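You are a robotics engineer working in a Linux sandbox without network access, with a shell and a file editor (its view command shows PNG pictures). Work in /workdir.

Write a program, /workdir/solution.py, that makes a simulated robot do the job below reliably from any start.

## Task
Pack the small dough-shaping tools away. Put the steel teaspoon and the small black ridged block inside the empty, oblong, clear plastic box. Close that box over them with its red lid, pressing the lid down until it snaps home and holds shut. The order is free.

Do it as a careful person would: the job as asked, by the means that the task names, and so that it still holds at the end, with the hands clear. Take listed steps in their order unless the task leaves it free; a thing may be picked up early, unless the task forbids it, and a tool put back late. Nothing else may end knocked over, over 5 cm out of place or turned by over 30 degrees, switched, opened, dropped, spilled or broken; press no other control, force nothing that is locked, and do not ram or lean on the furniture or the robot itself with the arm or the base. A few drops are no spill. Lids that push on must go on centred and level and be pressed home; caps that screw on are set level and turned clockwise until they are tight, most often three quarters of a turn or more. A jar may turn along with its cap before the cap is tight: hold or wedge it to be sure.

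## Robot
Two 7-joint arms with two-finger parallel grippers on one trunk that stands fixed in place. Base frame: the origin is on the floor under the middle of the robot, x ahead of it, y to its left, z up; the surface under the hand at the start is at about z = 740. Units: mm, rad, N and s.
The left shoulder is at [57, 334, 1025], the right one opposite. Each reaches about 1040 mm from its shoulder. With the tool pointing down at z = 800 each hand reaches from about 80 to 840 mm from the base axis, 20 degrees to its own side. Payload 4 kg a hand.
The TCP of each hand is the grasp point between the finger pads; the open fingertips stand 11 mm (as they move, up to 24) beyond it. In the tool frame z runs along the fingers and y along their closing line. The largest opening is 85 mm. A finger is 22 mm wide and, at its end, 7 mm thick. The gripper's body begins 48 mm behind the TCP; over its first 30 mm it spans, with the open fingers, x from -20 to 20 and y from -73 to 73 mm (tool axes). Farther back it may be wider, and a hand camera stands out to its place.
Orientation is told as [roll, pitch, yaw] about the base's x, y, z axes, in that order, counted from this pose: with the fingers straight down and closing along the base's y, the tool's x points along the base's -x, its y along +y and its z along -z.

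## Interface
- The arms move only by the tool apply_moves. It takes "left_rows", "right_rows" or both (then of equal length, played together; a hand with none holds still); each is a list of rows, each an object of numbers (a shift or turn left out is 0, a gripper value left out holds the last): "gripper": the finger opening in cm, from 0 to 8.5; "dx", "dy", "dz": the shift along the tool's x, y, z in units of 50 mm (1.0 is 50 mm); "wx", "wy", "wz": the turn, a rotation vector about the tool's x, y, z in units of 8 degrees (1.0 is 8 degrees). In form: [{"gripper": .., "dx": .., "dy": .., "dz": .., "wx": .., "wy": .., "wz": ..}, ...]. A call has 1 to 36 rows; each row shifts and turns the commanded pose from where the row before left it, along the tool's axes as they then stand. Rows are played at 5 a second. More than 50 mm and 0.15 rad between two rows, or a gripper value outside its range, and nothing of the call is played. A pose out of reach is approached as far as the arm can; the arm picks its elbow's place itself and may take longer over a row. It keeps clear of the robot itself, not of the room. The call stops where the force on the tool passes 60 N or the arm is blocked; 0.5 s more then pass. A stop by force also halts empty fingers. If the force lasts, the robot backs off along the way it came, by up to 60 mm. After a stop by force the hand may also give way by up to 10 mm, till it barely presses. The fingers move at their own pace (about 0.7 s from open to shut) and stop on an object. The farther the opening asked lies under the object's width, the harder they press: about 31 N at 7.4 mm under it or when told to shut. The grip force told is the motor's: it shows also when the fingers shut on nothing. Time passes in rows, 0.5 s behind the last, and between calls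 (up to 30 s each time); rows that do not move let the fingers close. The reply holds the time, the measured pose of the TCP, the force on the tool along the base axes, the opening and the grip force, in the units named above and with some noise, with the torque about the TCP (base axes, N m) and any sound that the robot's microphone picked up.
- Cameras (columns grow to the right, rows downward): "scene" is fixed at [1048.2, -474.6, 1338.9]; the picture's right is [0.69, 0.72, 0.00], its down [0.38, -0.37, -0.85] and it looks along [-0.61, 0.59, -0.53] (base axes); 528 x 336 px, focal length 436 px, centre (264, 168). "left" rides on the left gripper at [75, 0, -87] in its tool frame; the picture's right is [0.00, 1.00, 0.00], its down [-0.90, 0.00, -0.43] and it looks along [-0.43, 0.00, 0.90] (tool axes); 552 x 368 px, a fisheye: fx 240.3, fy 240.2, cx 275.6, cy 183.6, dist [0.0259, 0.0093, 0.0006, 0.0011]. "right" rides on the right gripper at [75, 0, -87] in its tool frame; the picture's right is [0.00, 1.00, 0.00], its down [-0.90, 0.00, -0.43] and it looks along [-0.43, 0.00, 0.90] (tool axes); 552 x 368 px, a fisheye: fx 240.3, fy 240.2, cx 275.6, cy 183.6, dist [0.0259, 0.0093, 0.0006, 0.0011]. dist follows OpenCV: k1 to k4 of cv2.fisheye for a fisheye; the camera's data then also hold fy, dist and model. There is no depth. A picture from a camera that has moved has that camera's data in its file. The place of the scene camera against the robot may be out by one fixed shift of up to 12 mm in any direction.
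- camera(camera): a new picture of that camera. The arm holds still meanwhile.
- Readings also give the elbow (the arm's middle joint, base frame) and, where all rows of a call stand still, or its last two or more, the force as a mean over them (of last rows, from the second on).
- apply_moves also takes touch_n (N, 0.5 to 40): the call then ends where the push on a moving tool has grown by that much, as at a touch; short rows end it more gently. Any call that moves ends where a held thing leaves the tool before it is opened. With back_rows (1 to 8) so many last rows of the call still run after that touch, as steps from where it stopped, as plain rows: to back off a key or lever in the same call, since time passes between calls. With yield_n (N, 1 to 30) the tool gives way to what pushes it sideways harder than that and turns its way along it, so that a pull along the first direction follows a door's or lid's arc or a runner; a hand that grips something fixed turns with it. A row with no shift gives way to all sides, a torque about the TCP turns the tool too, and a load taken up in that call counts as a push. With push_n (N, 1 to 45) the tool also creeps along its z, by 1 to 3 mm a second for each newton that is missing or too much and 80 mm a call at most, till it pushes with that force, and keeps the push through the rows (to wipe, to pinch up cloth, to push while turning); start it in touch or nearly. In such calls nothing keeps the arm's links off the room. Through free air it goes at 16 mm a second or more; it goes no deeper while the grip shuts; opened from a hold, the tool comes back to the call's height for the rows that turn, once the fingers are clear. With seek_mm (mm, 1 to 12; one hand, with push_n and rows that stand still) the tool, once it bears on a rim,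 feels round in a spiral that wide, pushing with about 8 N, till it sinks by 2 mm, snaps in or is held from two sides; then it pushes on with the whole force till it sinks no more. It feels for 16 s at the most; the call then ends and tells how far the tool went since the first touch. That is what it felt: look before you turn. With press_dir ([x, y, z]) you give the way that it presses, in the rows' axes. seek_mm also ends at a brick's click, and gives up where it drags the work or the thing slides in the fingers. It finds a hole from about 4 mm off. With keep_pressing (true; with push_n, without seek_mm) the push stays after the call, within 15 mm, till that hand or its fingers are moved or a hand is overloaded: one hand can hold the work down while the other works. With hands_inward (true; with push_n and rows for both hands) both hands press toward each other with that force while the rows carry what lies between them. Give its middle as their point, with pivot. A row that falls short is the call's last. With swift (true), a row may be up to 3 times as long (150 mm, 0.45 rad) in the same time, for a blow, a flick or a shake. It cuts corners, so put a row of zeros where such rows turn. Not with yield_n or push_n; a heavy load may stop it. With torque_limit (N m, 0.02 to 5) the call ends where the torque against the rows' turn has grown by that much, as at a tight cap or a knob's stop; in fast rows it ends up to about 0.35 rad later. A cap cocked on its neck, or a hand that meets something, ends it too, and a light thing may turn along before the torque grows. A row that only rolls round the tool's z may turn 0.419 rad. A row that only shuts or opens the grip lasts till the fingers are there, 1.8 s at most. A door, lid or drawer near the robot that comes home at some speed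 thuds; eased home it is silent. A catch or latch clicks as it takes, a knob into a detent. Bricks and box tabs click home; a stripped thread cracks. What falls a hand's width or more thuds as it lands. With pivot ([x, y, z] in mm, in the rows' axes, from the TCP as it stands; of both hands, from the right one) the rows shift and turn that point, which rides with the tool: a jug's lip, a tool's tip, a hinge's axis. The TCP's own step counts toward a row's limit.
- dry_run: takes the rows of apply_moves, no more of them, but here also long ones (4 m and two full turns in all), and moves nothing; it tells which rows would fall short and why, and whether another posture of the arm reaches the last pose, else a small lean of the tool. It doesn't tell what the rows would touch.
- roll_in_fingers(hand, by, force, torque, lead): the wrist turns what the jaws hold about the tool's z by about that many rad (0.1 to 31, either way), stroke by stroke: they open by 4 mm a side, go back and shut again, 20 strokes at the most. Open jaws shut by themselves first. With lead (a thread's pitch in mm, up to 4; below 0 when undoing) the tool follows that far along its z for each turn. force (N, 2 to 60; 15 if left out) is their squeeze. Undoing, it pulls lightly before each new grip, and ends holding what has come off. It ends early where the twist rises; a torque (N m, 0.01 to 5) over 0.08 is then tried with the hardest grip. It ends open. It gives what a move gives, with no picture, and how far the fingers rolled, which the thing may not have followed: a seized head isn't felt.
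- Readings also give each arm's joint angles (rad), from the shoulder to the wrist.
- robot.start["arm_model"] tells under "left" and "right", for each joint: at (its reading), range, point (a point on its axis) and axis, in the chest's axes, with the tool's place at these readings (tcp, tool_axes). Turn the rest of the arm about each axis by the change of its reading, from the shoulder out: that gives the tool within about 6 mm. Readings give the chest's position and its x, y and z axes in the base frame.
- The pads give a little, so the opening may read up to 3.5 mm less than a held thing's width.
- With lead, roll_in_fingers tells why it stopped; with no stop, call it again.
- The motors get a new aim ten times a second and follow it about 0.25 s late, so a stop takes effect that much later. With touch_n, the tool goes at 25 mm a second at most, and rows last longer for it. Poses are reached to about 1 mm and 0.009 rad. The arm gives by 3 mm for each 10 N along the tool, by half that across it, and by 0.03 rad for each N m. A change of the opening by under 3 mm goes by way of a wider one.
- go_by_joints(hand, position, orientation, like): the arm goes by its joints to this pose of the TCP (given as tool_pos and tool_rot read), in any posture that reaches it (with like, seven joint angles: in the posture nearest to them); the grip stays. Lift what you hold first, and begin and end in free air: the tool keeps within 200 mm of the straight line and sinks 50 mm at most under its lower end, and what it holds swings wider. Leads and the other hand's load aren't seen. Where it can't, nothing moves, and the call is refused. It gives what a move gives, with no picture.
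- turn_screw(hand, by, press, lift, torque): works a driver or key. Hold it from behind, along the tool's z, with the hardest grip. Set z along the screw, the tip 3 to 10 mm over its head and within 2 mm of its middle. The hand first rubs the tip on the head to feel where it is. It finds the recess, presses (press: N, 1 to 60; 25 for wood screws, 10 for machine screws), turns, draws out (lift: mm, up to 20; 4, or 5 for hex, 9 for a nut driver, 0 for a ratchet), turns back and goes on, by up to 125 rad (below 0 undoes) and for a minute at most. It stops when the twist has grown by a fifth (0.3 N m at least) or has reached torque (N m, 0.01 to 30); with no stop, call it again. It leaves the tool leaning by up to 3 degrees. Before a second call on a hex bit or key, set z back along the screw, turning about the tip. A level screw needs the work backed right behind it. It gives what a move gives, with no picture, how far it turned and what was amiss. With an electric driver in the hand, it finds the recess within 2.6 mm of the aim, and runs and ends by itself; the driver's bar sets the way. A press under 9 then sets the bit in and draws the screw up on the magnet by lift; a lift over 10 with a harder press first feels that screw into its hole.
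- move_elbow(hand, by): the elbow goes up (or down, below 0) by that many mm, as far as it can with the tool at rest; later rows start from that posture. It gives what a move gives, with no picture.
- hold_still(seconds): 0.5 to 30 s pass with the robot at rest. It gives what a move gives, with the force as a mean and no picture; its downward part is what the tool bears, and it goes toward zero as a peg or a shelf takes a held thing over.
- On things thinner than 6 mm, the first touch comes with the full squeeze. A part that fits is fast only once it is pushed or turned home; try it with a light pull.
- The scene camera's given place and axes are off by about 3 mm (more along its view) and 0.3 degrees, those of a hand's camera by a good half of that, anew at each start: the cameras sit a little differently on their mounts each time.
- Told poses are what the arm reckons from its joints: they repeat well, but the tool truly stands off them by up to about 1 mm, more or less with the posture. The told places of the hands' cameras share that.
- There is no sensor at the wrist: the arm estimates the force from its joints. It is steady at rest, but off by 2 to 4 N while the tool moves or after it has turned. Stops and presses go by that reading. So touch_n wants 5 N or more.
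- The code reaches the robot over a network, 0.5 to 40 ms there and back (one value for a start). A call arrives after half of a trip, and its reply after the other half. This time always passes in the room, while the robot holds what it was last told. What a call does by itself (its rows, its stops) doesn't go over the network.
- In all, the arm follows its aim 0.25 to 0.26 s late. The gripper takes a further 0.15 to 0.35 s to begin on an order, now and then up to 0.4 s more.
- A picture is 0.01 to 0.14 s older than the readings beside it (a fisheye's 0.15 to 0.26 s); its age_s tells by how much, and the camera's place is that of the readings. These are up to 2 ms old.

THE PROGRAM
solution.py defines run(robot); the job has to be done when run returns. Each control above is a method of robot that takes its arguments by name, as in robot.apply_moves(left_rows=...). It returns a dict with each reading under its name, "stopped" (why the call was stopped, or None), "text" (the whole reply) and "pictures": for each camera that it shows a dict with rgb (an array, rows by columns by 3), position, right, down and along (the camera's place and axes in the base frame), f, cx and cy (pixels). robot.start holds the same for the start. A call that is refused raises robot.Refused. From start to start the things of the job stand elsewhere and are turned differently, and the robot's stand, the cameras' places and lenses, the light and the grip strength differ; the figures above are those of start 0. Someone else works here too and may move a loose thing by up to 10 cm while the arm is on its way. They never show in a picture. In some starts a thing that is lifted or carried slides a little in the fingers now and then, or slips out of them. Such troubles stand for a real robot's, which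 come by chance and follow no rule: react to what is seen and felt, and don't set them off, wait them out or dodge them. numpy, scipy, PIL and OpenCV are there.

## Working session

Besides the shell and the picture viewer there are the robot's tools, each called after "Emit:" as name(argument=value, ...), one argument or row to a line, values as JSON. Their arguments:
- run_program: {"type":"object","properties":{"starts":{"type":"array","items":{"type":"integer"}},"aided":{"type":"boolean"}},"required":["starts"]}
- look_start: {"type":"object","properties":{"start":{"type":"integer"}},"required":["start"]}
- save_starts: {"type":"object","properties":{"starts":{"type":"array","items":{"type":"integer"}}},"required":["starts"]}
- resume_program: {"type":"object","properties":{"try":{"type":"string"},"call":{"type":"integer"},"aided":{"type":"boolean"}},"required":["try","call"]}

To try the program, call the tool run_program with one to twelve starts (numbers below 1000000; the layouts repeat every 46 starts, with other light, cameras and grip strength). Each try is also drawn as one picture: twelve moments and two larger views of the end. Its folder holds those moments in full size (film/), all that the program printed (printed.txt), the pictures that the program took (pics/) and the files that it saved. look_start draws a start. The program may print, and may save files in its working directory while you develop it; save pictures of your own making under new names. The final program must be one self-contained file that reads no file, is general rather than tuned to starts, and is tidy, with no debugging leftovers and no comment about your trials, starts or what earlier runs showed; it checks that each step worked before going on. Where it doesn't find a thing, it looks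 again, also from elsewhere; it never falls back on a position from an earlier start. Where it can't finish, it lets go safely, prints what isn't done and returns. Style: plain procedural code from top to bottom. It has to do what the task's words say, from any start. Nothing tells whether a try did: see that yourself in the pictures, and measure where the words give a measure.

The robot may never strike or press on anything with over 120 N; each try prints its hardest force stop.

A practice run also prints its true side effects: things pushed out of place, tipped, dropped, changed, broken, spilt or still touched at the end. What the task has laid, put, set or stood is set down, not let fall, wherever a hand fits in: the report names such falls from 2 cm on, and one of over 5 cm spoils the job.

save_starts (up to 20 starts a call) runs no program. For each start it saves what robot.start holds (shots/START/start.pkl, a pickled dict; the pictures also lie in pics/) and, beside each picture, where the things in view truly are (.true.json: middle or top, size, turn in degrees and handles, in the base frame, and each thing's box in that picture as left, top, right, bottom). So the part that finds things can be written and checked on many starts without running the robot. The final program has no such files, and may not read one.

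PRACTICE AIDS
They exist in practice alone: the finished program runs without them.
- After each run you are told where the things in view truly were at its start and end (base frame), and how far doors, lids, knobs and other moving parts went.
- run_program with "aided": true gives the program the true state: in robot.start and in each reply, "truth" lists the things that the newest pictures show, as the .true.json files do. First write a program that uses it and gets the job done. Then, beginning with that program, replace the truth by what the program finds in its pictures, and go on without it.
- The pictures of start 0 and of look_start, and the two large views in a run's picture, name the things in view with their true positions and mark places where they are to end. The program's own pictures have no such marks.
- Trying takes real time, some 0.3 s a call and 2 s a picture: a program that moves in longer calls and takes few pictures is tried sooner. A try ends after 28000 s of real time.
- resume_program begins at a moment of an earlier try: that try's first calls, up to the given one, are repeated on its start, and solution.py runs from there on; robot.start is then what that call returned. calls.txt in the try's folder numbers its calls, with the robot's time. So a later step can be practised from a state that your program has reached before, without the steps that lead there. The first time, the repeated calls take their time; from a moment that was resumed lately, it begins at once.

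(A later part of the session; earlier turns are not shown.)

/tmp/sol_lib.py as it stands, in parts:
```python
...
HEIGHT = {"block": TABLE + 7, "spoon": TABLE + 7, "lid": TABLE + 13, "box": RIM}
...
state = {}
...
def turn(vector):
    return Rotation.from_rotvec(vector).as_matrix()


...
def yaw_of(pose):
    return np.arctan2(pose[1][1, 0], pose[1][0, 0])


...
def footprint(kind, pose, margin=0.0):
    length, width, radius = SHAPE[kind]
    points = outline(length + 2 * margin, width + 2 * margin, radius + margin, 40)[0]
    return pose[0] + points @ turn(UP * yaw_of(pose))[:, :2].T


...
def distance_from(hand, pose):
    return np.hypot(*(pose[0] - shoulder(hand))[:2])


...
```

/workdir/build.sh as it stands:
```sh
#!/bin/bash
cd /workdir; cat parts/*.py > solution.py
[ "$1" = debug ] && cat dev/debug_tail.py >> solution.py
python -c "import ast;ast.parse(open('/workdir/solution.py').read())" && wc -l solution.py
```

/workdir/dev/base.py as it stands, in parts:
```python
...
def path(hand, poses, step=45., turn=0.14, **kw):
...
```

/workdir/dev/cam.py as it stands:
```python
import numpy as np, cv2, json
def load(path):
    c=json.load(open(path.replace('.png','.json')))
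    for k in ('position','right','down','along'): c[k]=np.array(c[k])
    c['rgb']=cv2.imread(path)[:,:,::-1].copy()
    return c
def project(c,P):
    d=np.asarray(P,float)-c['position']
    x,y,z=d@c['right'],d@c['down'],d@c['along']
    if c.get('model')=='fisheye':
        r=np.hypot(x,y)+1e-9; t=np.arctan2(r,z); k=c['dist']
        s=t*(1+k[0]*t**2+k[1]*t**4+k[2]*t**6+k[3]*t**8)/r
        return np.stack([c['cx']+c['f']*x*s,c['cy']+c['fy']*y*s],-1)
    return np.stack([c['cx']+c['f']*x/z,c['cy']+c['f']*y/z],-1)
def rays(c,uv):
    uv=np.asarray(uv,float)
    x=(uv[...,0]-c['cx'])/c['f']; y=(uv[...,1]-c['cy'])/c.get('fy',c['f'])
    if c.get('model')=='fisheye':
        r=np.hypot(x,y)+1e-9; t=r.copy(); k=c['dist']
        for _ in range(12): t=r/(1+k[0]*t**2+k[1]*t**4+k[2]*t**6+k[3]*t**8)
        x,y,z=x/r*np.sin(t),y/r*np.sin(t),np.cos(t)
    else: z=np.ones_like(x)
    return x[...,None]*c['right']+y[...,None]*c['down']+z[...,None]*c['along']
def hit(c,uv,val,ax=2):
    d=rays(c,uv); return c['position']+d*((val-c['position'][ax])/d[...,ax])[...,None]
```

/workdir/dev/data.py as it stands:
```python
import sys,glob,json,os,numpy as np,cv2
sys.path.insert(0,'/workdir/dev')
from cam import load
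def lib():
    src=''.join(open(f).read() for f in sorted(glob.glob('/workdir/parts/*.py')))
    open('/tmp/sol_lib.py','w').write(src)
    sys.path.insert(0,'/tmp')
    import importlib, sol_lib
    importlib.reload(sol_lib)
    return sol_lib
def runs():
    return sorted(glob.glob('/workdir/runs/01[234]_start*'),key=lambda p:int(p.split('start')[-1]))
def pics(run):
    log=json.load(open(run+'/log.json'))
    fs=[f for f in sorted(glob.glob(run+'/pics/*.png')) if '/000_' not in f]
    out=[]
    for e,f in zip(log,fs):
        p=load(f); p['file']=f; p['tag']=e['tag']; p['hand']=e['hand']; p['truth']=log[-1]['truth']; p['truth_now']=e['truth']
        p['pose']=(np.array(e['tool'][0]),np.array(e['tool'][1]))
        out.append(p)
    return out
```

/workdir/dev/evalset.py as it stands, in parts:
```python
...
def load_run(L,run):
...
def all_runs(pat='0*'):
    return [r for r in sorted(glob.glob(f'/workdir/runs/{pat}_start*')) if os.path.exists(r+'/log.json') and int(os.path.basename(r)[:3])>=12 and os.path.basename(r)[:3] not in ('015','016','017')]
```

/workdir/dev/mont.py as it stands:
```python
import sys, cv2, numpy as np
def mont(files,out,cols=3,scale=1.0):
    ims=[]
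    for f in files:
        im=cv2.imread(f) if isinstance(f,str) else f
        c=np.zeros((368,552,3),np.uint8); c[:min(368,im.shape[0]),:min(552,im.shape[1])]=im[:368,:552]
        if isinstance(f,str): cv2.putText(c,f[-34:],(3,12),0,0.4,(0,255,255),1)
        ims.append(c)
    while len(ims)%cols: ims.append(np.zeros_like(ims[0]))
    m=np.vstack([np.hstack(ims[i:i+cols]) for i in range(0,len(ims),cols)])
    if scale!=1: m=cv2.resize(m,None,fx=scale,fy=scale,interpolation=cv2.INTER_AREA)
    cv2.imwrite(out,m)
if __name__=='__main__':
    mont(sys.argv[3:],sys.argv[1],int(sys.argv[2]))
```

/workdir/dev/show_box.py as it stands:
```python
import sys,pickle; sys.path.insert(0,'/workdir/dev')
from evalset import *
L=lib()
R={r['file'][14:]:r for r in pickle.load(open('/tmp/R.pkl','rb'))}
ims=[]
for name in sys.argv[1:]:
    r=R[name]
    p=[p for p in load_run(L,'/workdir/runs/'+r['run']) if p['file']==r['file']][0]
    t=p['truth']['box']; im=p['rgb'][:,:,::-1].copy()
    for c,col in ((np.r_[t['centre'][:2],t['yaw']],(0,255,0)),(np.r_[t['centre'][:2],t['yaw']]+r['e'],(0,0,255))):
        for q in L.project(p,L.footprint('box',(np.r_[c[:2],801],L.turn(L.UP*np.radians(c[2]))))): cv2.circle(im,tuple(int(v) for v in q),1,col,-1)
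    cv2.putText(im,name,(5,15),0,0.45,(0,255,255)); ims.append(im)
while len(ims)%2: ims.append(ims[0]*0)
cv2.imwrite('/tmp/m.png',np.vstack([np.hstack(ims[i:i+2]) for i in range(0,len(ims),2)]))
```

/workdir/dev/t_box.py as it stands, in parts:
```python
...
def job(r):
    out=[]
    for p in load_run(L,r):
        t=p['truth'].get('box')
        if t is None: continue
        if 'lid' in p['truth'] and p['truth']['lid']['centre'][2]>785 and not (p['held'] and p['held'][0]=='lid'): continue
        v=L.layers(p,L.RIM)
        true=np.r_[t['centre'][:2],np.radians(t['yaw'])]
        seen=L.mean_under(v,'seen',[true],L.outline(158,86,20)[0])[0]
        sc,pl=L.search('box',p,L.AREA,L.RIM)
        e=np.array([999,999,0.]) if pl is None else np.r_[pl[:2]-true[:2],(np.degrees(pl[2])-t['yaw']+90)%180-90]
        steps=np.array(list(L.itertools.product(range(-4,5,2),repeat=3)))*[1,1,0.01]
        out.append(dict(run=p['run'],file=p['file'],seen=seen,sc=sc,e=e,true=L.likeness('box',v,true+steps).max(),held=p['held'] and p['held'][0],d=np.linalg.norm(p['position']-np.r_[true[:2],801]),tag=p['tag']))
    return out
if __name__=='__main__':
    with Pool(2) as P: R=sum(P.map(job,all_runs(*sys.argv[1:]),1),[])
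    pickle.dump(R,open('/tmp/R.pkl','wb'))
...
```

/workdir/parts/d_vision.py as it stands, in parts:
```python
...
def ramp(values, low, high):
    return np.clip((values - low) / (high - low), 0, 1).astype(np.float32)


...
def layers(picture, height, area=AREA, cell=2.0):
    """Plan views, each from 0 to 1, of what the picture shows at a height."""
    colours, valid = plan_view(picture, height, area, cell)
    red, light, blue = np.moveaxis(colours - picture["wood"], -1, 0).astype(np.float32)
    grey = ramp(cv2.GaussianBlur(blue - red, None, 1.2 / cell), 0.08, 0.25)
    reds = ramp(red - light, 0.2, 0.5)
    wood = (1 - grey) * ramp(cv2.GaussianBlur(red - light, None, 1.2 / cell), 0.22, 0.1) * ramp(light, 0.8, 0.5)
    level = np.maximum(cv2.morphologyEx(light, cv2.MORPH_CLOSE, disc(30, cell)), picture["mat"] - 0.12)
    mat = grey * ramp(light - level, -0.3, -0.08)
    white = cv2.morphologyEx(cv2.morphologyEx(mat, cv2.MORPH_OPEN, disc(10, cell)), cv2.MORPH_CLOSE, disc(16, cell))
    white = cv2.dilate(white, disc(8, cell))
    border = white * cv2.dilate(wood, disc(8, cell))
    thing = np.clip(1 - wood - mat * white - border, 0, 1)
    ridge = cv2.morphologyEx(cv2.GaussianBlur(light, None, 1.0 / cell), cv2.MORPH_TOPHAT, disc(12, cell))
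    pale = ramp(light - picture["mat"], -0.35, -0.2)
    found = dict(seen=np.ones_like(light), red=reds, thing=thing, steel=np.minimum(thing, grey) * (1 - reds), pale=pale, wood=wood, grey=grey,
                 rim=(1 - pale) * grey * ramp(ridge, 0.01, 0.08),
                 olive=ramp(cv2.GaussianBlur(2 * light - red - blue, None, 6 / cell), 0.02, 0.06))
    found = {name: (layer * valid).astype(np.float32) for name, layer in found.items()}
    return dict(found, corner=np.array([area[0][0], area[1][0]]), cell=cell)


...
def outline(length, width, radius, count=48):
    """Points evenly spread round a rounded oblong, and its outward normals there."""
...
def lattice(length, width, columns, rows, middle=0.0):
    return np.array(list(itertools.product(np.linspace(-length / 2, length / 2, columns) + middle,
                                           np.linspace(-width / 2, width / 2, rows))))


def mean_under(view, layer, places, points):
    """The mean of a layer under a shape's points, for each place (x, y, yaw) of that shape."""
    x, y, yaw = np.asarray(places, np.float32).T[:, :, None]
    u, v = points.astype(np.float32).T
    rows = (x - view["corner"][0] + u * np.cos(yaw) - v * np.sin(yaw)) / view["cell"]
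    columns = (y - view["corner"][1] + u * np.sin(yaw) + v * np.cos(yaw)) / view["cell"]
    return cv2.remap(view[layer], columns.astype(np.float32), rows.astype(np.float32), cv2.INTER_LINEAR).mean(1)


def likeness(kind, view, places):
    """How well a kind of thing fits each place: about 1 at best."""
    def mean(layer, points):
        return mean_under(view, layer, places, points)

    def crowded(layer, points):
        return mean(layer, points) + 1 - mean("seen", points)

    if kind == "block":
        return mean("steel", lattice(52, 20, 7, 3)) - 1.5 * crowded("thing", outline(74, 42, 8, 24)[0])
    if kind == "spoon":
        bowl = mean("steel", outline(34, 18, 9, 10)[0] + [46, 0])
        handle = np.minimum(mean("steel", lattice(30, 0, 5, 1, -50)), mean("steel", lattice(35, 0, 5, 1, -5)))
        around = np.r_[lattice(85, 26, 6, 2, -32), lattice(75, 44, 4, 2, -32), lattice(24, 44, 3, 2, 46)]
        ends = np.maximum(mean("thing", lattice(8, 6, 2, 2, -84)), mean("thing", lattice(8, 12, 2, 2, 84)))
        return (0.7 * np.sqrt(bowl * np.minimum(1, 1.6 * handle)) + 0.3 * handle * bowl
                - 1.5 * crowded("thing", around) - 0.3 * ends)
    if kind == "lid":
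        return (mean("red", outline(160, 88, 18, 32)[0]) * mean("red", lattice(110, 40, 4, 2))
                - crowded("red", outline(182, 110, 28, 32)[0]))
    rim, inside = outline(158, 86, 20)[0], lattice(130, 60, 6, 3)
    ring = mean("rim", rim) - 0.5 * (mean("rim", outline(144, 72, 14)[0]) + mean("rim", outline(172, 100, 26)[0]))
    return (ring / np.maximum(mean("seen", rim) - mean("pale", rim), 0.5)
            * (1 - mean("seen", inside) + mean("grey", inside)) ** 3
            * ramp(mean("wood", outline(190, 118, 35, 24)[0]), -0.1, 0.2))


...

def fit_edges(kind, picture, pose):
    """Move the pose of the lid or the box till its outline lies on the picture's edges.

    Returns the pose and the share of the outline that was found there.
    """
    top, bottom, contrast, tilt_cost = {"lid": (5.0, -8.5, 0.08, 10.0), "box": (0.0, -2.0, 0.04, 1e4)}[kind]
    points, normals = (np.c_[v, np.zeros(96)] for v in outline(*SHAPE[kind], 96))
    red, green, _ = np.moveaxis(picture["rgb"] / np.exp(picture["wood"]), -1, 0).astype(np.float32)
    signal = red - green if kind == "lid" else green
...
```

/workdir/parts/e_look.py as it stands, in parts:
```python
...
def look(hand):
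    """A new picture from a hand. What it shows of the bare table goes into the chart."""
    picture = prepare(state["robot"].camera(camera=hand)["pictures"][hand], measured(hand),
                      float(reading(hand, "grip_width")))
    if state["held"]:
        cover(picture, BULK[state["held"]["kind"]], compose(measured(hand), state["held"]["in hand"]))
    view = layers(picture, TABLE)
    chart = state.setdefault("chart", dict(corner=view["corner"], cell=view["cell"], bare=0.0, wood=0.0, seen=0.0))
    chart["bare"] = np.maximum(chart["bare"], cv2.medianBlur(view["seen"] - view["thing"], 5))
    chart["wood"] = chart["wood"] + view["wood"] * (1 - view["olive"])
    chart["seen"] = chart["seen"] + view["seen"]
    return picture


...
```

View /tmp/m.png

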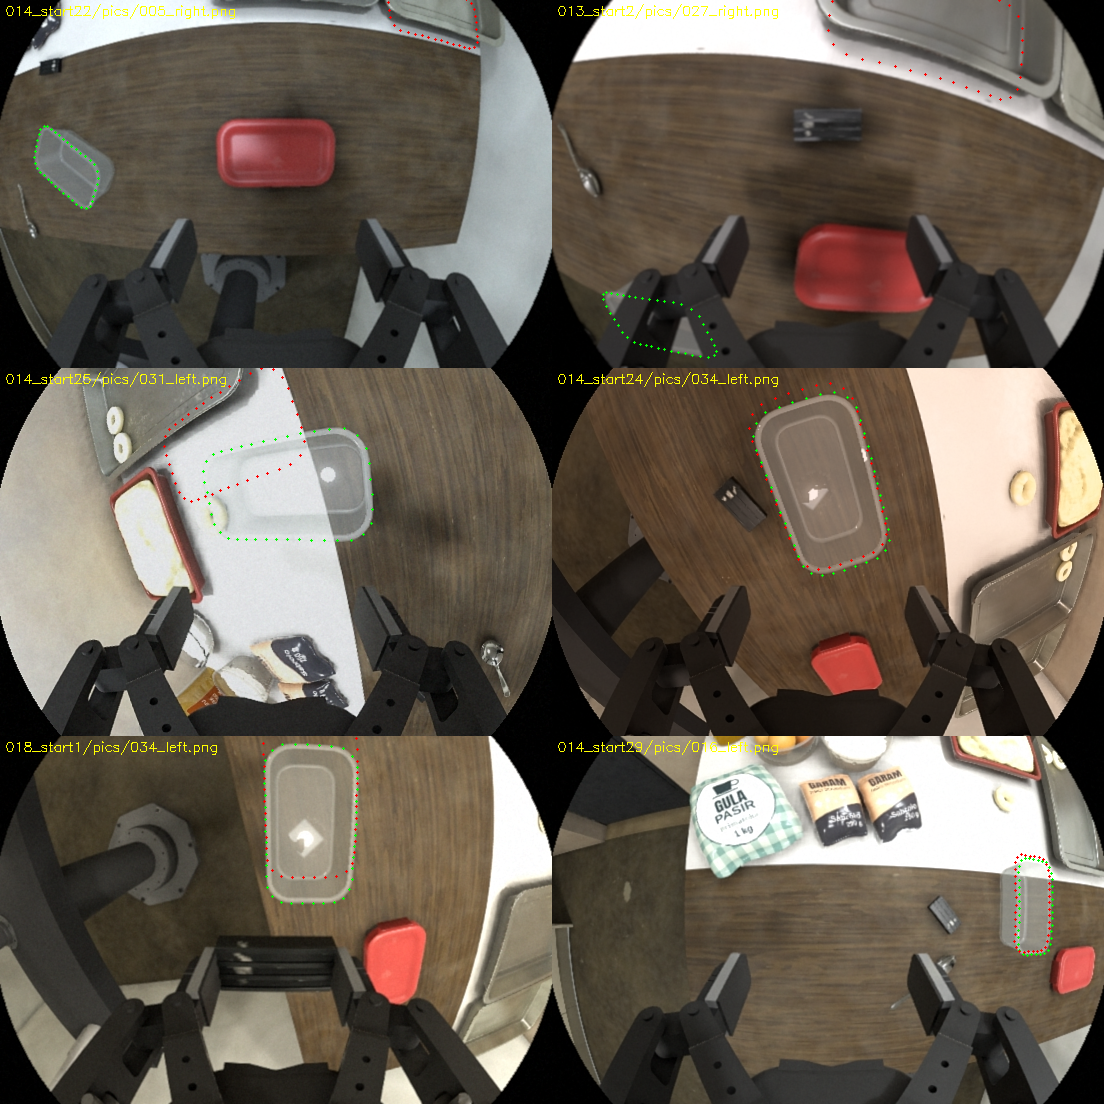

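```bash
cd /workdir && python - <<'E'
s=open('parts/d_vision.py').read()
a=s.index('def mean_under'); b=s.index('    def crowded')
s=s[:a]+'''def under(view, layer, places, points):
    """A layer's values under a shape's points, for each place (x, y, yaw) of that shape."""
    x, y, yaw = np.asarray(places, np.float32).T[:, :, None]
    u, v = points.astype(np.float32).T
    rows = (x - view["corner"][0] + u * np.cos(yaw) - v * np.sin(yaw)) / view["cell"]
    columns = (y - view["corner"][1] + u * np.sin(yaw) + v * np.cos(yaw)) / view["cell"]
    return cv2.remap(view[layer], columns.astype(np.float32), rows.astype(np.float32), cv2.INTER_LINEAR)


def likeness(kind, view, places):
    """How well a kind of thing fits each place: about 1 at best."""
    def at(layer, points):
        return under(view, layer, places, points)

    def mean(layer, points):
        return at(layer, points).mean(1)

'''+s[b:]
a=s.index('    rim, inside = outline(158'); b=s.index('def fit_edges')
s=s[:a]+'''    # The clear box shows as a grey patch with a light rim over the wood, and hardly at all over the mat.
    rim, normals = outline(158, 86, 21, 40)
    inside = lattice(130, 60, 5, 3)
    ring = at("rim", rim) * at("grey", rim - 7 * normals)
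    framed = (ring * at("wood", rim + 7 * normals)).mean(1)
    return ((ring.mean(1) + framed) / (0.6 + 1.4 * np.maximum(mean("seen", rim) - mean("pale", rim), 0.3))
            * (1 - mean("seen", inside) + mean("grey", inside)) ** 2 * ramp(framed, 0.0, 0.2))


def search(kind, picture, area, height):
    """The best likeness of a thing in a picture, and its place (x, y, yaw)."""
    layer, core, least, full_turn = {"block": ("steel", 16, 0.7, np.pi), "spoon": ("steel", 3, 0.3, 2 * np.pi),
                                     "lid": ("red", 50, 0.7, np.pi), "box": ("grey", 70, 0.65, np.pi)}[kind]
    view = layers(picture, height, area)
    share, seen = (cv2.blur(view[name], (1 + core // 2,) * 2) for name in (layer, "seen"))
    likely = share > least * np.maximum(seen, 0.4)
    spots = (np.argwhere(likely[::2, ::2]) * 2 * view["cell"] + view["corner"])[:30000]
    if not len(spots):
        return 0.0, None
    yaws = np.arange(0, full_turn, np.radians(5))
    scores = np.array([likeness(kind, view, np.c_[spots, np.full(len(spots), yaw)]) for yaw in yaws])
    best_yaws, best_spots = np.unravel_index(np.argsort(-scores, axis=None)[:12], scores.shape)
    steps = np.array(list(itertools.product(range(-3, 4), repeat=3))) * [1, 1, 0.02]
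    places = np.concatenate([place + steps for place in np.c_[spots[best_spots], yaws[best_yaws]]])
    best = places[np.argmax(likeness(kind, view, places))]
    scores = likeness(kind, view, best + steps)
    weights = np.exp((scores - scores.max()) / 0.02)
    return float(scores.max()), best + weights @ steps / weights.sum()


'''+s[b:]
s=s.replace('rim=(1 - pale) * grey * ramp(ridge, 0.01, 0.08)','rim=(1 - pale) * grey * ramp(ridge, 0.02, 0.1)')
s=s.replace('''pale=pale, wood=wood, grey=grey,''','''pale=pale, wood=wood * (1 - olive), grey=grey,''')
s=s.replace(''',
                 olive=ramp(cv2.GaussianBlur(2 * light - red - blue, None, 6 / cell), 0.02, 0.06))''',')')
s=s.replace('''    found = dict(seen''','''    olive = ramp(cv2.GaussianBlur(2 * light - red - blue, None, 6 / cell), 0.02, 0.06)
    found = dict(seen''')
open('parts/d_vision.py','w').write(s)
s=open('parts/e_look.py').read().replace('view["wood"] * (1 - view["olive"])','view["wood"]'); open('parts/e_look.py','w').write(s)
E
sed -i "s/L.mean_under(v,'seen',\[true\],L.outline(158,86,20)\[0\])\[0\]/L.under(v,'seen',[true],L.outline(158,86,20)[0]).mean()/; s/all_runs(\*sys.argv\[1:\]),1)/all_runs(*sys.argv[1:]),1)/" dev/t_box.py; time python dev/t_box.py
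```

```text
375 false top
   014_start29/pics/016_left.png sc 0.60 true 0.36 seen 1.00 d 469 e [4. 8. 0.] None
   014_start24/pics/014_left.png sc 0.59 true 0.53 seen 1.00 d 363 e [-0. 10. -0.] None
   012_start4/pics/005_right.png sc 0.57 true 0.53 seen 1.00 d 423 e [ -1. -11.   1.] None
   013_start10/pics/005_right.png sc 0.55 true 0.54 seen 0.84 d 448 e [  71. -567.   81.] None
   014_start23/pics/005_right.png sc 0.54 true 0.12 seen 0.73 d 569 e [ 267. -719.   37.] None
   013_start3/pics/021_left.png sc 0.50 true 0.55 seen 0.56 d 233 e [-18. -44.  86.] None
   012_start13/pics/007_right.png sc 0.45 true 0.62 seen 0.65 d 363 e [ -9.  50. -89.] None
   012_start4/pics/007_right.png sc 0.43 true 0.10 seen 0.56 d 447 e [ 1. -9.  0.] None
   013_start3/pics/029_right.png sc 0.40 true 0.55 seen 0.34 d 164 e [ 44. -15. -90.] None
   013_start1/pics/007_right.png sc 0.40 true 0.00 seen 0.00 d 430 e [ 342. -449.   11.] None
   018_start1/pics/010_right.png sc 0.38 true 0.00 seen 0.00 d 431 e [ 342. -449.   10.] None
   013_start0/pics/025_left.png sc 0.38 true 0.48 seen 0.33 d 221 e [ -8.  50. -89.] None
close low
   014_start25/pics/031_left.png sc 0.32 true 0.31 seen 1.00 d 210 e [4. 3. 3.] None
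   013_start12/pics/038_right.png sc 0.49 true 0.49 seen 0.72 d 224 e [4. 1. 1.] None
   014_start24/pics/020_left.png sc 0.55 true 0.52 seen 0.77 d 251 e [-0.  1.  2.] None
   014_start25/pics/034_left.png sc 0.54 true 0.53 seen 1.00 d 210 e [-0.  3.  1.] None
   014_start23/pics/028_left.png sc 0.54 true 0.54 seen 0.62 d 258 e [-2.  3.  2.] None
   018_start1/pics/220_left.png sc 0.58 true 0.54 seen 0.77 d 183 e [ 1.  2. -0.] spoon
   018_start1/pics/140_left.png sc 0.58 true 0.54 seen 0.76 d 184 e [ 1.  2. -1.] spoon
   018_start1/pics/032_left.png sc 0.56 true 0.55 seen 1.00 d 176 e [ 0. -1. -2.] block
   018_start1/pics/241_left.png sc 0.60 true 0.55 seen 0.77 d 183 e [ 1.  2. -0.] spoon
   014_start24/pics/034_left.png sc 0.59 true 0.55 seen 1.00 d 209 e [-1.  6. -1.] None
survey best [(0.55, '25'), (0.63, '10'), (0.67, '19'), (0.69, '2'), (0.7, '8'), (0.7, '9'), (0.72, '15'), (0.74, '4')]
real	2m41.528s
user	5m0.317s
sys	0m3.082s
```

```bash
cd /workdir && python dev/show_box.py 013_start10/pics/005_right.png 014_start23/pics/005_right.png 013_start3/pics/021_left.png 012_start13/pics/007_right.png 013_start1/pics/007_right.png 018_start1/pics/032_left.png
```

```text
(no output)
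```

View /tmp/m.png

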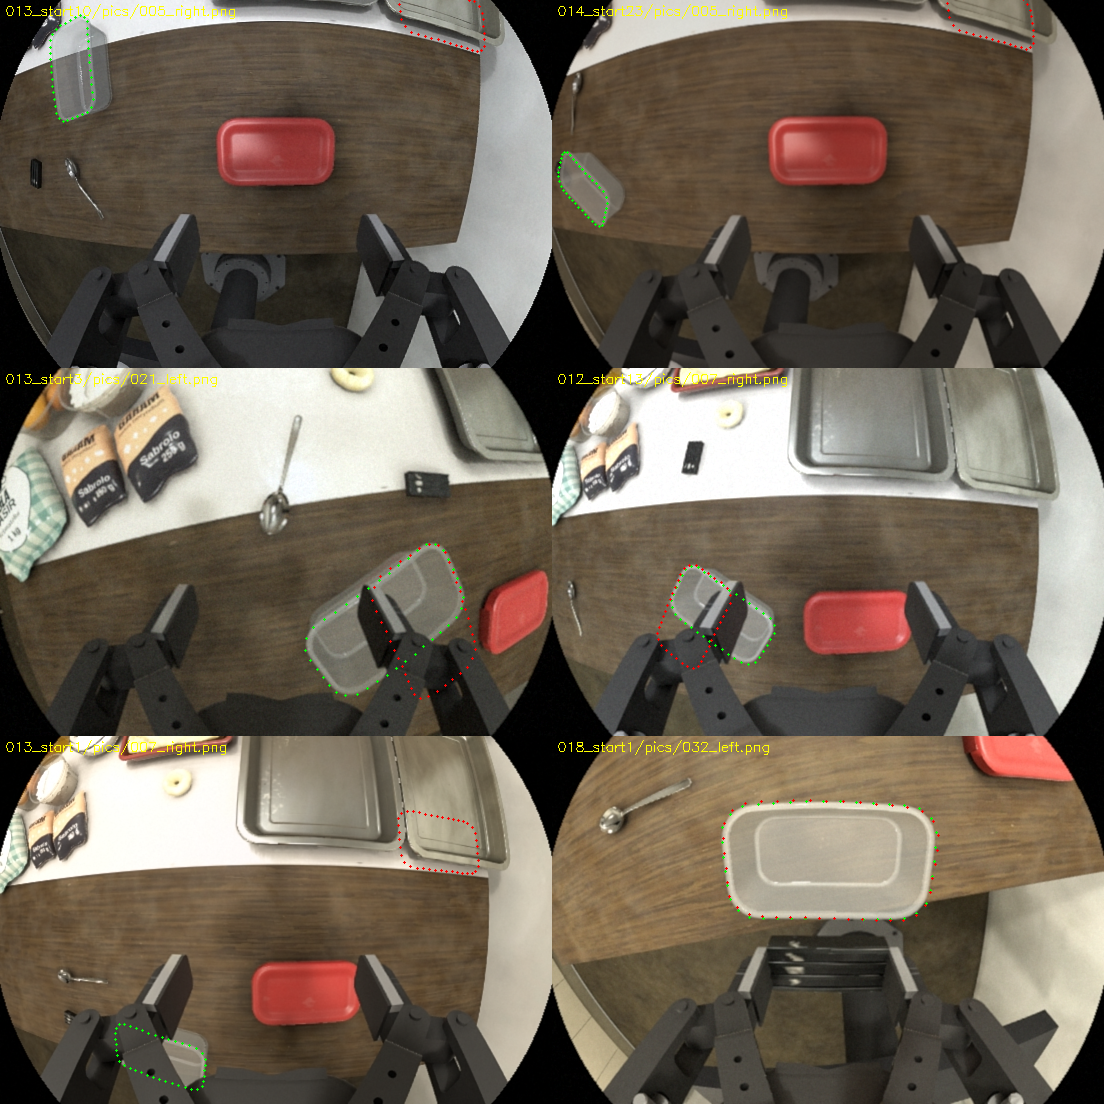

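```bash
cd /workdir && python - <<'E'
def sub(p,a,b):
    s=open(p).read(); assert a in s,(p,a); open(p,'w').write(s.replace(a,b))
sub('parts/d_vision.py','wood=wood * (1 - olive), grey=grey,','wood=wood * (1 - olive), grey=grey * (1 - olive),')
sub('parts/d_vision.py','''** 2 * ramp(framed, 0.0, 0.2))''','''** 2
            * ramp(framed, 0.0, 0.2) * ramp(mean("seen", rim), 0.3, 0.75))''')
E
time python dev/t_box.py
```

```text
375 false top
   014_start29/pics/016_left.png sc 0.60 true 0.36 seen 1.00 d 469 e [4. 8. 0.] None
   014_start24/pics/014_left.png sc 0.59 true 0.53 seen 1.00 d 363 e [-0. 10. -0.] None
   012_start4/pics/005_right.png sc 0.57 true 0.53 seen 1.00 d 423 e [ -1. -11.   1.] None
   013_start1/pics/007_right.png sc 0.39 true 0.00 seen 0.00 d 430 e [ 342. -448.   11.] None
   018_start1/pics/010_right.png sc 0.38 true 0.00 seen 0.00 d 431 e [ 342. -449.   10.] None
   013_start19/pics/005_right.png sc 0.38 true 0.29 seen 0.54 d 469 e [ 317. -565.   88.] None
   013_start6/pics/007_right.png sc 0.36 true 0.00 seen 0.21 d 390 e [ 273. -427.  -50.] None
   013_start2/pics/005_right.png sc 0.35 true 0.49 seen 0.71 d 369 e [  5. -11.   1.] None
   014_start24/pics/007_right.png sc 0.34 true 0.23 seen 0.47 d 423 e [ 177. -291.    1.] None
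   014_start22/pics/007_right.png sc 0.33 true 0.22 seen 0.56 d 489 e [ 238. -610.   33.] None
   013_start12/pics/007_right.png sc 0.32 true 0.11 seen 0.43 d 369 e [ 350. -252.   -2.] None
   013_start0/pics/007_right.png sc 0.31 true 0.00 seen 0.17 d 414 e [ 228. -484.  -58.] None
close low
   014_start25/pics/031_left.png sc 0.32 true 0.31 seen 1.00 d 210 e [4. 3. 3.] None
   014_start23/pics/028_left.png sc 0.41 true 0.41 seen 0.62 d 258 e [-2.  3.  1.] None
   013_start3/pics/027_right.png sc 0.46 true 0.45 seen 0.61 d 207 e [ 0.  5. -1.] None
   013_start12/pics/041_right.png sc 0.47 true 0.46 seen 0.67 d 199 e [ 0.  5. -1.] None
   013_start12/pics/038_right.png sc 0.49 true 0.49 seen 0.72 d 224 e [4. 1. 1.] None
   013_start16/pics/020_left.png sc 0.29 true 0.50 seen 0.68 d 242 e [ 12.  -0. -11.] None
   014_start24/pics/020_left.png sc 0.55 true 0.52 seen 0.77 d 251 e [-0.  1.  2.] None
   014_start25/pics/034_left.png sc 0.54 true 0.53 seen 1.00 d 210 e [0. 4. 2.] None
   018_start1/pics/114_left.png sc 0.58 true 0.54 seen 0.77 d 185 e [ 1.  2. -1.] spoon
   014_start29/pics/025_left.png sc 0.55 true 0.54 seen 0.68 d 229 e [4. 3. 0.] None
survey best [(0.55, '25'), (0.63, '10'), (0.67, '19'), (0.69, '2'), (0.7, '8'), (0.7, '9'), (0.72, '15'), (0.74, '4')]
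real	2m41.666s
user	5m13.679s
sys	0m2.792s
```

```bash
cd /workdir && ./build.sh debug
```

```text
1054 solution.py
```

Emit:
run_program(
  starts=[0,1],
  aided=true,
)

```text
start 0: the program ran to its end; ended at 166 s after 90 calls; force stops 0; side effects: none; picture: runs/019_start0/film.png
truly, at the start (base frame, mm): teaspoon middle [714.0, 323.0, 747.0], turned -166.0 degrees; food box top [695.0, 55.0, 744.0], turned 147.0 degrees; small ridged block middle [591.0, 205.0, 746.0], turned 74.0 degrees; food box middle [695.0, 55.0, 770.0], turned 147.0 degrees; lid middle [680.0, -220.0, 753.0], turned -90.0 degrees
truly, at the end (base frame, mm): teaspoon middle [701.0, 48.0, 757.0], turned 143.0 degrees; food box top [703.0, 50.0, 744.0], turned 147.0 degrees; small ridged block middle [710.0, 52.0, 750.0], turned 146.0 degrees; food box middle [703.0, 50.0, 770.0], turned 147.0 degrees; lid middle [703.0, 50.0, 799.0], turned -33.0 degrees
753.0 tilt 3
  #14 survey spoon at [712.6 321.5 747. ] yaw -168 err [-1.4 -1.5] -2.2 truez 747.0 tilt 0
  #14 survey block at [592.6 201.2 747. ] yaw 72 err [ 1.6 -3.8] -2.2 truez 746.0 tilt 0
  #14 edge 502.0
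  #14 plan block ('left', 0.0, 1, 1)
  #16 spot block at [589.4 204.1 747. ] yaw 78 err [-1.6 -0.9] 4.1 truez 746.0 tilt 0
  #20 touch_down None z 759.9 w 80.4
  #21 grip left block 61.2
  #24 spot box at [698.5  56.8 801. ] yaw 148 err [3.5 1.8] 0.8 truez 770.0 tilt 0
      #27 t=58.7 left stop=stopped in row 17 (left hand): the force on the tool changed by as much as was asked; the commanded pose now l [] F=[0.2, 0.1, 0.9] w=61.2
  #27 touch_down -0.01922721455980536 z 764.5 w 61.2
  #32 spot box at [695.7  53.6 801. ] yaw 147 err [ 0.7 -1.4] 0.4 truez 770.0 tilt 0
  #32 plan spoon ('left', 0.0, 1, 1)
  #34 spot spoon at [711.8 320.6 747. ] yaw -167 err [-2.2 -2.4] -1.1 truez 747.0 tilt 0
  #38 touch_down None z 766.0 w 36.5
  #39 grip left spoon 6.5
  #42 spot box at [694.5  52.8 801. ] yaw 147 err [-0.5 -2.2] 0.3 truez 770.0 tilt 0
      #45 t=86.3 left stop=stopped in row 14 (left hand): the force on the tool changed by as much as was asked; the commanded pose now l [] F=[-0.5, 1.5, 1.7] w=6.5
  #45 touch_down -2.245626465380269 z 781.7 w 6.5
  #50 spot box at [698.2  51.8 801. ] yaw 148 err [ 0.2 -1.2] -0.4 truez 770.0 tilt 0
  #53 spot box at [699.1  52.6 801. ] yaw 148 err [ 1.1 -0.4] -0.3 truez 770.0 tilt 0
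  #55 spot box at [694.9  55.2 801. ] yaw 148 err [-3.1  2.2] -0.4 truez 770.0 tilt 0
  #55 MEASURE right box at [697.   53.9 801. ] yaw 148 err [-1.   0.9] -0.4 truez 770.0 tilt 0
  #57 spot lid at [ 679.1 -218.9  753. ] yaw -90 err [-0.9  1.1] 0.0 truez 753.0 tilt 3
  #59 spot lid at [ 682.  -220.9  753. ] yaw -90 err [ 2.  -0.9] -0.1 truez 753.0 tilt 3
  #59 MEASURE right lid at [ 680.6 -219.9  753. ] yaw -90 err [0.6 0.1] -0.0 truez 753.0 tilt 3
  #63 touch_down None z 768.3 w 39.5
  #67 grip right lid 50.0
  #71 spot box at [699.4  48.9 801. ] yaw 148 err [ 1.4 -4.1] -0.5 truez 770.0 tilt 0
  #82 spot lid at [703.2  49.3 801. ] yaw -33 err [ 0.2 -0.7] 0.4 truez 801.0 tilt 0
      #86 t=158.8 left stop=stopped in row 8 (left hand): the force on the tool changed by as much as was asked; the commanded pose now li [] F=[-0.5, -1.1, 1.6] w=0.0
  #86 touch_down -0.9363520850167788 z 829.8 w 0.0
  #86 touch lid left lean 0 height -0.9
      #88 t=160.8 left stop=None ['heard: snap'] F=[-0.5, 0.4, 15.5] w=0.0
END clock 165.6 calls 90 cpu 22

start 1: the program ran to its end; ended at 175 s after 100 calls; force stops 0; side effects: none; picture: runs/019_start1/film.png
truly, at the start (base frame, mm): teaspoon middle [728.0, 209.0, 747.0], turned 90.0 degrees; food box top [623.0, 20.0, 744.0], turned -101.0 degrees; small ridged block middle [630.0, 249.0, 746.0], turned -102.0 degrees; food box middle [623.0, 20.0, 770.0], turned -101.0 degrees; lid middle [730.0, -220.0, 753.0], turned -90.0 degrees
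truly, at the end (base frame, mm): food box top [625.0, 24.0, 744.0], turned -101.0 degrees; food box middle [625.0, 24.0, 770.0], turned -101.0 degrees; lid middle [625.0, 24.0, 799.0], turned 79.0 degrees
    #20 t=45.2 left stop=stopped in row 6 (left hand): the force on the tool changed by as much as was asked; the commanded pose now li [] F=[1.5, -0.3, 2.9] w=80.5
  #20 touch_down 4.18077278544024 z 764.7 w 80.5
While putting the block in the box: the fingers landed on the block
  #21 plan block ('left', 0.0, 1, 1)
  #24 spot block at [649.1 319.6 747. ] yaw 77 err [-1.9  3.6] -0.2 truez 746.0 tilt 0
  #24 plan block ('left', 0.0, 1, 1)
  #26 spot block at [649.4 318.  747. ] yaw 75 err [-1.6  2. ] -1.6 truez 746.0 tilt 0
  #30 touch_down None z 759.5 w 80.5
  #31 grip left block 60.5
  #34 spot box at [624.   21.3 801. ] yaw 79 err [1.  1.3] -0.2 truez 770.0 tilt 0
      #37 t=69.0 left stop=stopped in row 17 (left hand): the force on the tool changed by as much as was asked; the commanded pose now l [] F=[0.5, 0.4, 1.0] w=60.5
  #37 touch_down -0.4192272145597826 z 764.1 w 60.5
  #42 spot box at [623.6  21.5 801. ] yaw 79 err [0.6 1.5] -0.2 truez 770.0 tilt 0
  #42 plan spoon ('left', 0.0, 1, 1)
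  #44 spot spoon at [729.  213.5 747. ] yaw 90 err [1.  4.5] 0.1 truez 747.0 tilt 0
  #48 touch_down None z 765.6 w 36.4
  #49 grip left spoon 6.3
  #52 spot box at [623.3  21.  801. ] yaw 79 err [0.3 1. ] -0.2 truez 770.0 tilt 0
  #55 touch_down None z 779.9 w 6.3
  #60 spot box at [623.2  19.3 801. ] yaw 79 err [0.2 1.3] -0.2 truez 770.0 tilt 0
  #63 spot box at [625.7  16.7 801. ] yaw 79 err [ 2.7 -1.3] -0.3 truez 770.0 tilt 0
  #65 spot box at [620.9  18.3 801. ] yaw 79 err [-2.1  0.3] -0.4 truez 770.0 tilt 0
  #65 MEASURE right box at [623.3  17.5 801. ] yaw 79 err [ 0.3 -0.5] -0.3 truez 770.0 tilt 0
  #67 spot lid at [ 728.4 -219.1  753. ] yaw -90 err [-1.6  0.9] 0.0 truez 753.0 tilt 3
  #69 spot lid at [ 732.7 -221.6  753. ] yaw -90 err [ 2.7 -1.6] 0.1 truez 753.0 tilt 3
  #69 MEASURE right lid at [ 730.5 -220.4  753. ] yaw -90 err [ 0.5 -0.4] 0.0 truez 753.0 tilt 3
  #73 touch_down None z 768.1 w 40.2
  #77 grip right lid 50.0
  #81 spot box at [644.2   5.9 801. ] yaw 78 err [ 21.2 -12.1] -0.5 truez 770.0 tilt 0
  #92 spot lid at [624.9  26.4 801. ] yaw 79 err [0.9 1.4] -0.2 truez 801.0 tilt 0
      #96 t=168.3 left stop=stopped in row 8 (left hand): the force on the tool changed by as much as was asked; the commanded pose now li [] F=[0.4, -1.2, 1.2] w=0.0
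  #96 touch_down -2.7363520850167333 z 828.0 w 0.0
  #96 touch lid left lean 0 height -2.7
      #98 t=170.3 left stop=None ['heard: snap'] F=[-5.8, 1.7, 17.3] w=0.0
END clock 174.9 calls 100 cpu 21
```

```bash
cd /workdir && head -12 runs/019_start1/printed.txt; sed -n 14,22p runs/019_start1/calls.txt
```

```text
  #14 survey box at [625.6  20.6 801. ] yaw 79 err [2.6 0.6] -0.3 truez 770.0 tilt 0
  #14 survey lid at [ 733.  -218.5  753. ] yaw -90 err [3.  1.5] 0.0 truez 753.0 tilt 3
  #14 survey spoon at [729.6 213.1 747. ] yaw 92 err [1.6 4.1] 1.5 truez 747.0 tilt 0
  #14 survey block at [630.5 250.6 747. ] yaw 81 err [0.5 1.6] 2.6 truez 746.0 tilt 0
  #14 edge 554.0
  #14 plan block ('left', 0.0, 1, 1)
  #16 spot block at [629.7 251.4 747. ] yaw 80 err [-0.3  2.4] 1.6 truez 746.0 tilt 0
      #20 t=45.2 left stop=stopped in row 6 (left hand): the force on the tool changed by as much as was asked; the commanded pose now li [] F=[1.5, -0.3, 2.9] w=80.5
  #20 touch_down 4.18077278544024 z 764.7 w 80.5
While putting the block in the box: the fingers landed on the block
  #21 plan block ('left', 0.0, 1, 1)
  #24 spot block at [649.1 319.6 747. ] yaw 77 err [-1.9  3.6] -0.2 truez 746.0 tilt 0
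14 34.3 s camera
15 39.2 s apply_moves
16 39.2 s camera
17 40.5 s apply_moves
18 42.1 s apply_moves
19 43.2 s apply_moves
20 45.2 s apply_moves
21 46.7 s apply_moves
22 47.9 s apply_moves
```

View /workdir/runs/019_start1/film.png

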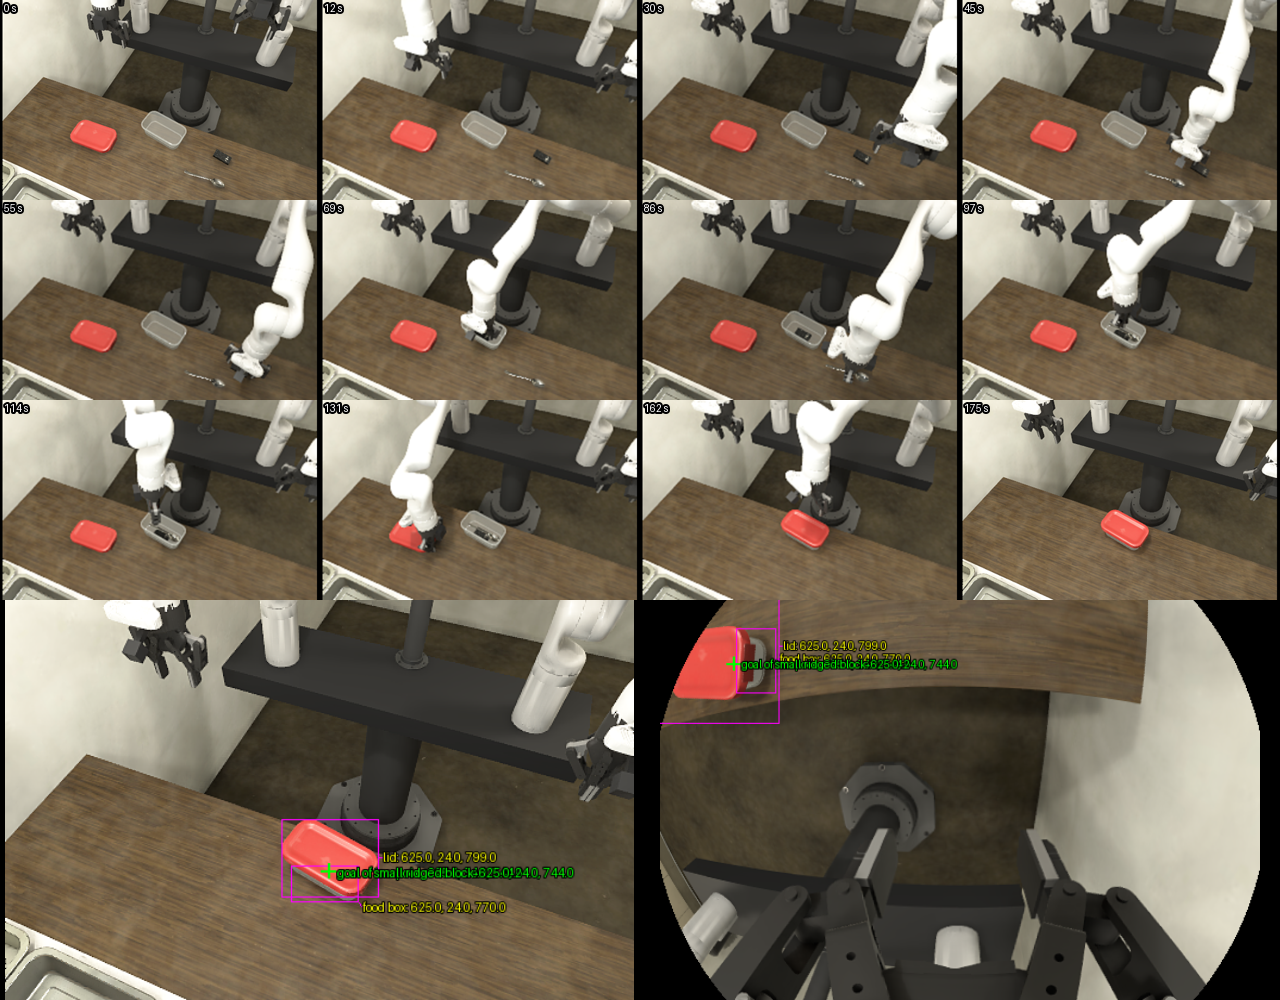

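```bash
cd /workdir && cat > dev/layouts.py <<'E'
import sys,time,pickle; sys.path.insert(0,'/workdir/dev')
from data import *
N={'block':'small ridged block','spoon':'teaspoon','lid':'lid','box':'food box'}
LID={int(r.split('start')[-1]):json.load(open(r+'/log.json'))[-1]['truth']['lid'] for r in runs()}
def layout(L,s):
    T={}
    for c in ['scene','left','right']:
        for t in json.load(open(f'/workdir/shots/{s}/pics/000_{c}.true.json'))['things']:
            if 'centre' in t: T[t['name']]=t
    T.setdefault('lid',LID.get(s,dict(centre=[780,-220,753],yaw=-90)))
    th={k:(np.r_[T[n]['centre'][:2],L.HEIGHT[k]],L.turn(L.UP*np.radians(T[n]['yaw']))@L.turn([0,0.055*(k=='lid'),0])) for k,n in N.items()}
    L.state.update(things=th,shoulder={'left':np.array([60,335,1025.]),'right':np.array([60,-335,1025.])},chart=dict(corner=np.array([420,-480.]),cell=2.0,bare=np.ones((350,600))))
    edge=th['lid'][0][0]-200
    L.near_edge=lambda: edge
    return th
if __name__=='__main__':
    L=lib()
    for s in range(30):
        th=layout(L,s)
        print(s,' '.join(f"{k[:2]}({v[0][0]:.0f},{v[0][1]:.0f},{np.degrees(L.yaw_of(v)):.0f})" for k,v in th.items()),'d box %.0f %.0f'%tuple(L.distance_from(h,th['box']) for h in L.HANDS), 'matgap %.0f'%(th['lid'][0][0]+200-L.footprint('box',th['box'])[:,0].max()))
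E
python dev/layouts.py
```

```text
0 bl(591,205,74) sp(714,323,-166) li(680,-220,-90) bo(695,55,147) d box 694 745 matgap 102
1 bl(630,249,-102) sp(728,209,90) li(730,-220,-90) bo(623,20,-101) d box 645 666 matgap 252
2 bl(871,-193,-80) sp(796,145,-128) li(730,-270,-90) bo(620,-25,106) d box 666 640 matgap 251
3 bl(929,-10,-98) sp(965,156,156) li(730,-170,-90) bo(803,85,-66) d box 784 853 matgap 61
4 bl(881,311,-75) sp(767,465,56) li(780,-270,-90) bo(729,127,-104) d box 701 813 matgap 193
5 bl(587,250,-8) sp(730,276,23) li(780,-220,-90) bo(735,80,-153) d box 722 792 matgap 161
6 bl(913,142,-7) sp(619,371,32) li(730,-220,-90) bo(691,-1,140) d box 715 714 matgap 158
7 bl(762,125,-136) sp(617,229,-142) li(680,-270,-90) bo(650,-41,120) d box 700 659 matgap 160
8 bl(709,438,-141) sp(808,209,165) li(680,-220,-90) bo(582,253,-48) d box 528 786 matgap 221
9 bl(936,228,147) sp(747,172,57) li(780,-270,-90) bo(891,-56,41) d box 918 877 matgap 9
10 bl(702,350,-21) sp(669,198,27) li(730,-170,-90) bo(880,148,8) d box 841 952 matgap -32
11 bl(864,223,-116) sp(765,337,101) li(780,-270,-90) bo(721,-46,-68) d box 763 721 matgap 195
12 bl(726,143,67) sp(795,267,51) li(780,-220,-90) bo(655,-173,-88) d box 782 617 matgap 279
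13 bl(1005,64,-8) sp(703,439,2) li(730,-220,-90) bo(751,-13,58) d box 774 762 matgap 108
14 bl(824,3,111) sp(559,330,-20) li(680,-220,-90) bo(663,164,73) d box 627 783 matgap 157
15 bl(904,501,-56) sp(702,559,-146) li(780,-220,-90) bo(700,212,-34) d box 652 842 matgap 198
16 bl(914,252,109) sp(786,315,93) li(730,-270,-90) bo(672,217,-90) d box 623 824 matgap 214
17 bl(886,307,-60) sp(682,319,180) li(780,-220,-90) bo(781,106,-69) d box 756 845 matgap 135
18 bl(634,69,160) sp(828,80,166) li(730,-270,-90) bo(708,-54,14) d box 756 706 matgap 138
19 bl(974,88,-74) sp(566,372,-160) li(680,-220,-90) bo(590,139,1) d box 565 711 matgap 209
20 bl(701,279,153) sp(751,420,163) li(730,-220,-90) bo(692,14,108) d box 709 722 matgap 177
21 bl(800,251,36) sp(653,341,18) li(680,-170,-90) bo(581,190,-83) d box 541 740 matgap 248
22 bl(915,266,85) sp(612,430,-170) li(730,-170,-90) bo(724,184,-123) d box 681 843 matgap 134
23 bl(705,466,-138) sp(856,371,-25) li(730,-170,-90) bo(685,305,53) d box 626 895 matgap 170
24 bl(649,105,-72) sp(738,289,172) li(680,-220,-90) bo(742,95,-92) d box 723 806 matgap 92
25 bl(789,342,123) sp(679,318,-65) li(680,-170,-90) bo(899,42,-9) d box 889 920 matgap -102
26 bl(719,417,-103) sp(628,314,120) li(780,-220,-90) bo(781,137,56) d box 748 862 matgap 126
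27 bl(865,281,126) sp(843,165,44) li(780,-220,-90) bo(710,-54,167) d box 758 708 matgap 186
28 bl(819,420,-145) sp(684,324,-172) li(780,-270,-90) bo(709,134,154) d box 679 801 matgap 187
29 bl(849,108,42) sp(736,141,-51) li(730,-270,-90) bo(866,-52,179) d box 894 854 matgap -17
```

```bash
cd /workdir && python - <<'E'
import sys; sys.path.insert(0,'dev')
from evalset import *
L=lib(); fs=[]
for r in all_runs('019'):
    P=list(load_run(L,r))
    fs.append([p['file'] for p in P if p['held'] and p['held'][0]=='lid'])
print(fs)
os.system('python dev/mont.py /tmp/m.png 2 '+' '.join(sum(zip(*fs),())))
E
```

```text
[['/workdir/runs/019_start0/pics/088_right.png', '/workdir/runs/019_start0/pics/090_right.png', '/workdir/runs/019_start0/pics/092_right.png'], ['/workdir/runs/019_start1/pics/099_right.png', '/workdir/runs/019_start1/pics/102_right.png', '/workdir/runs/019_start1/pics/104_right.png']]
```

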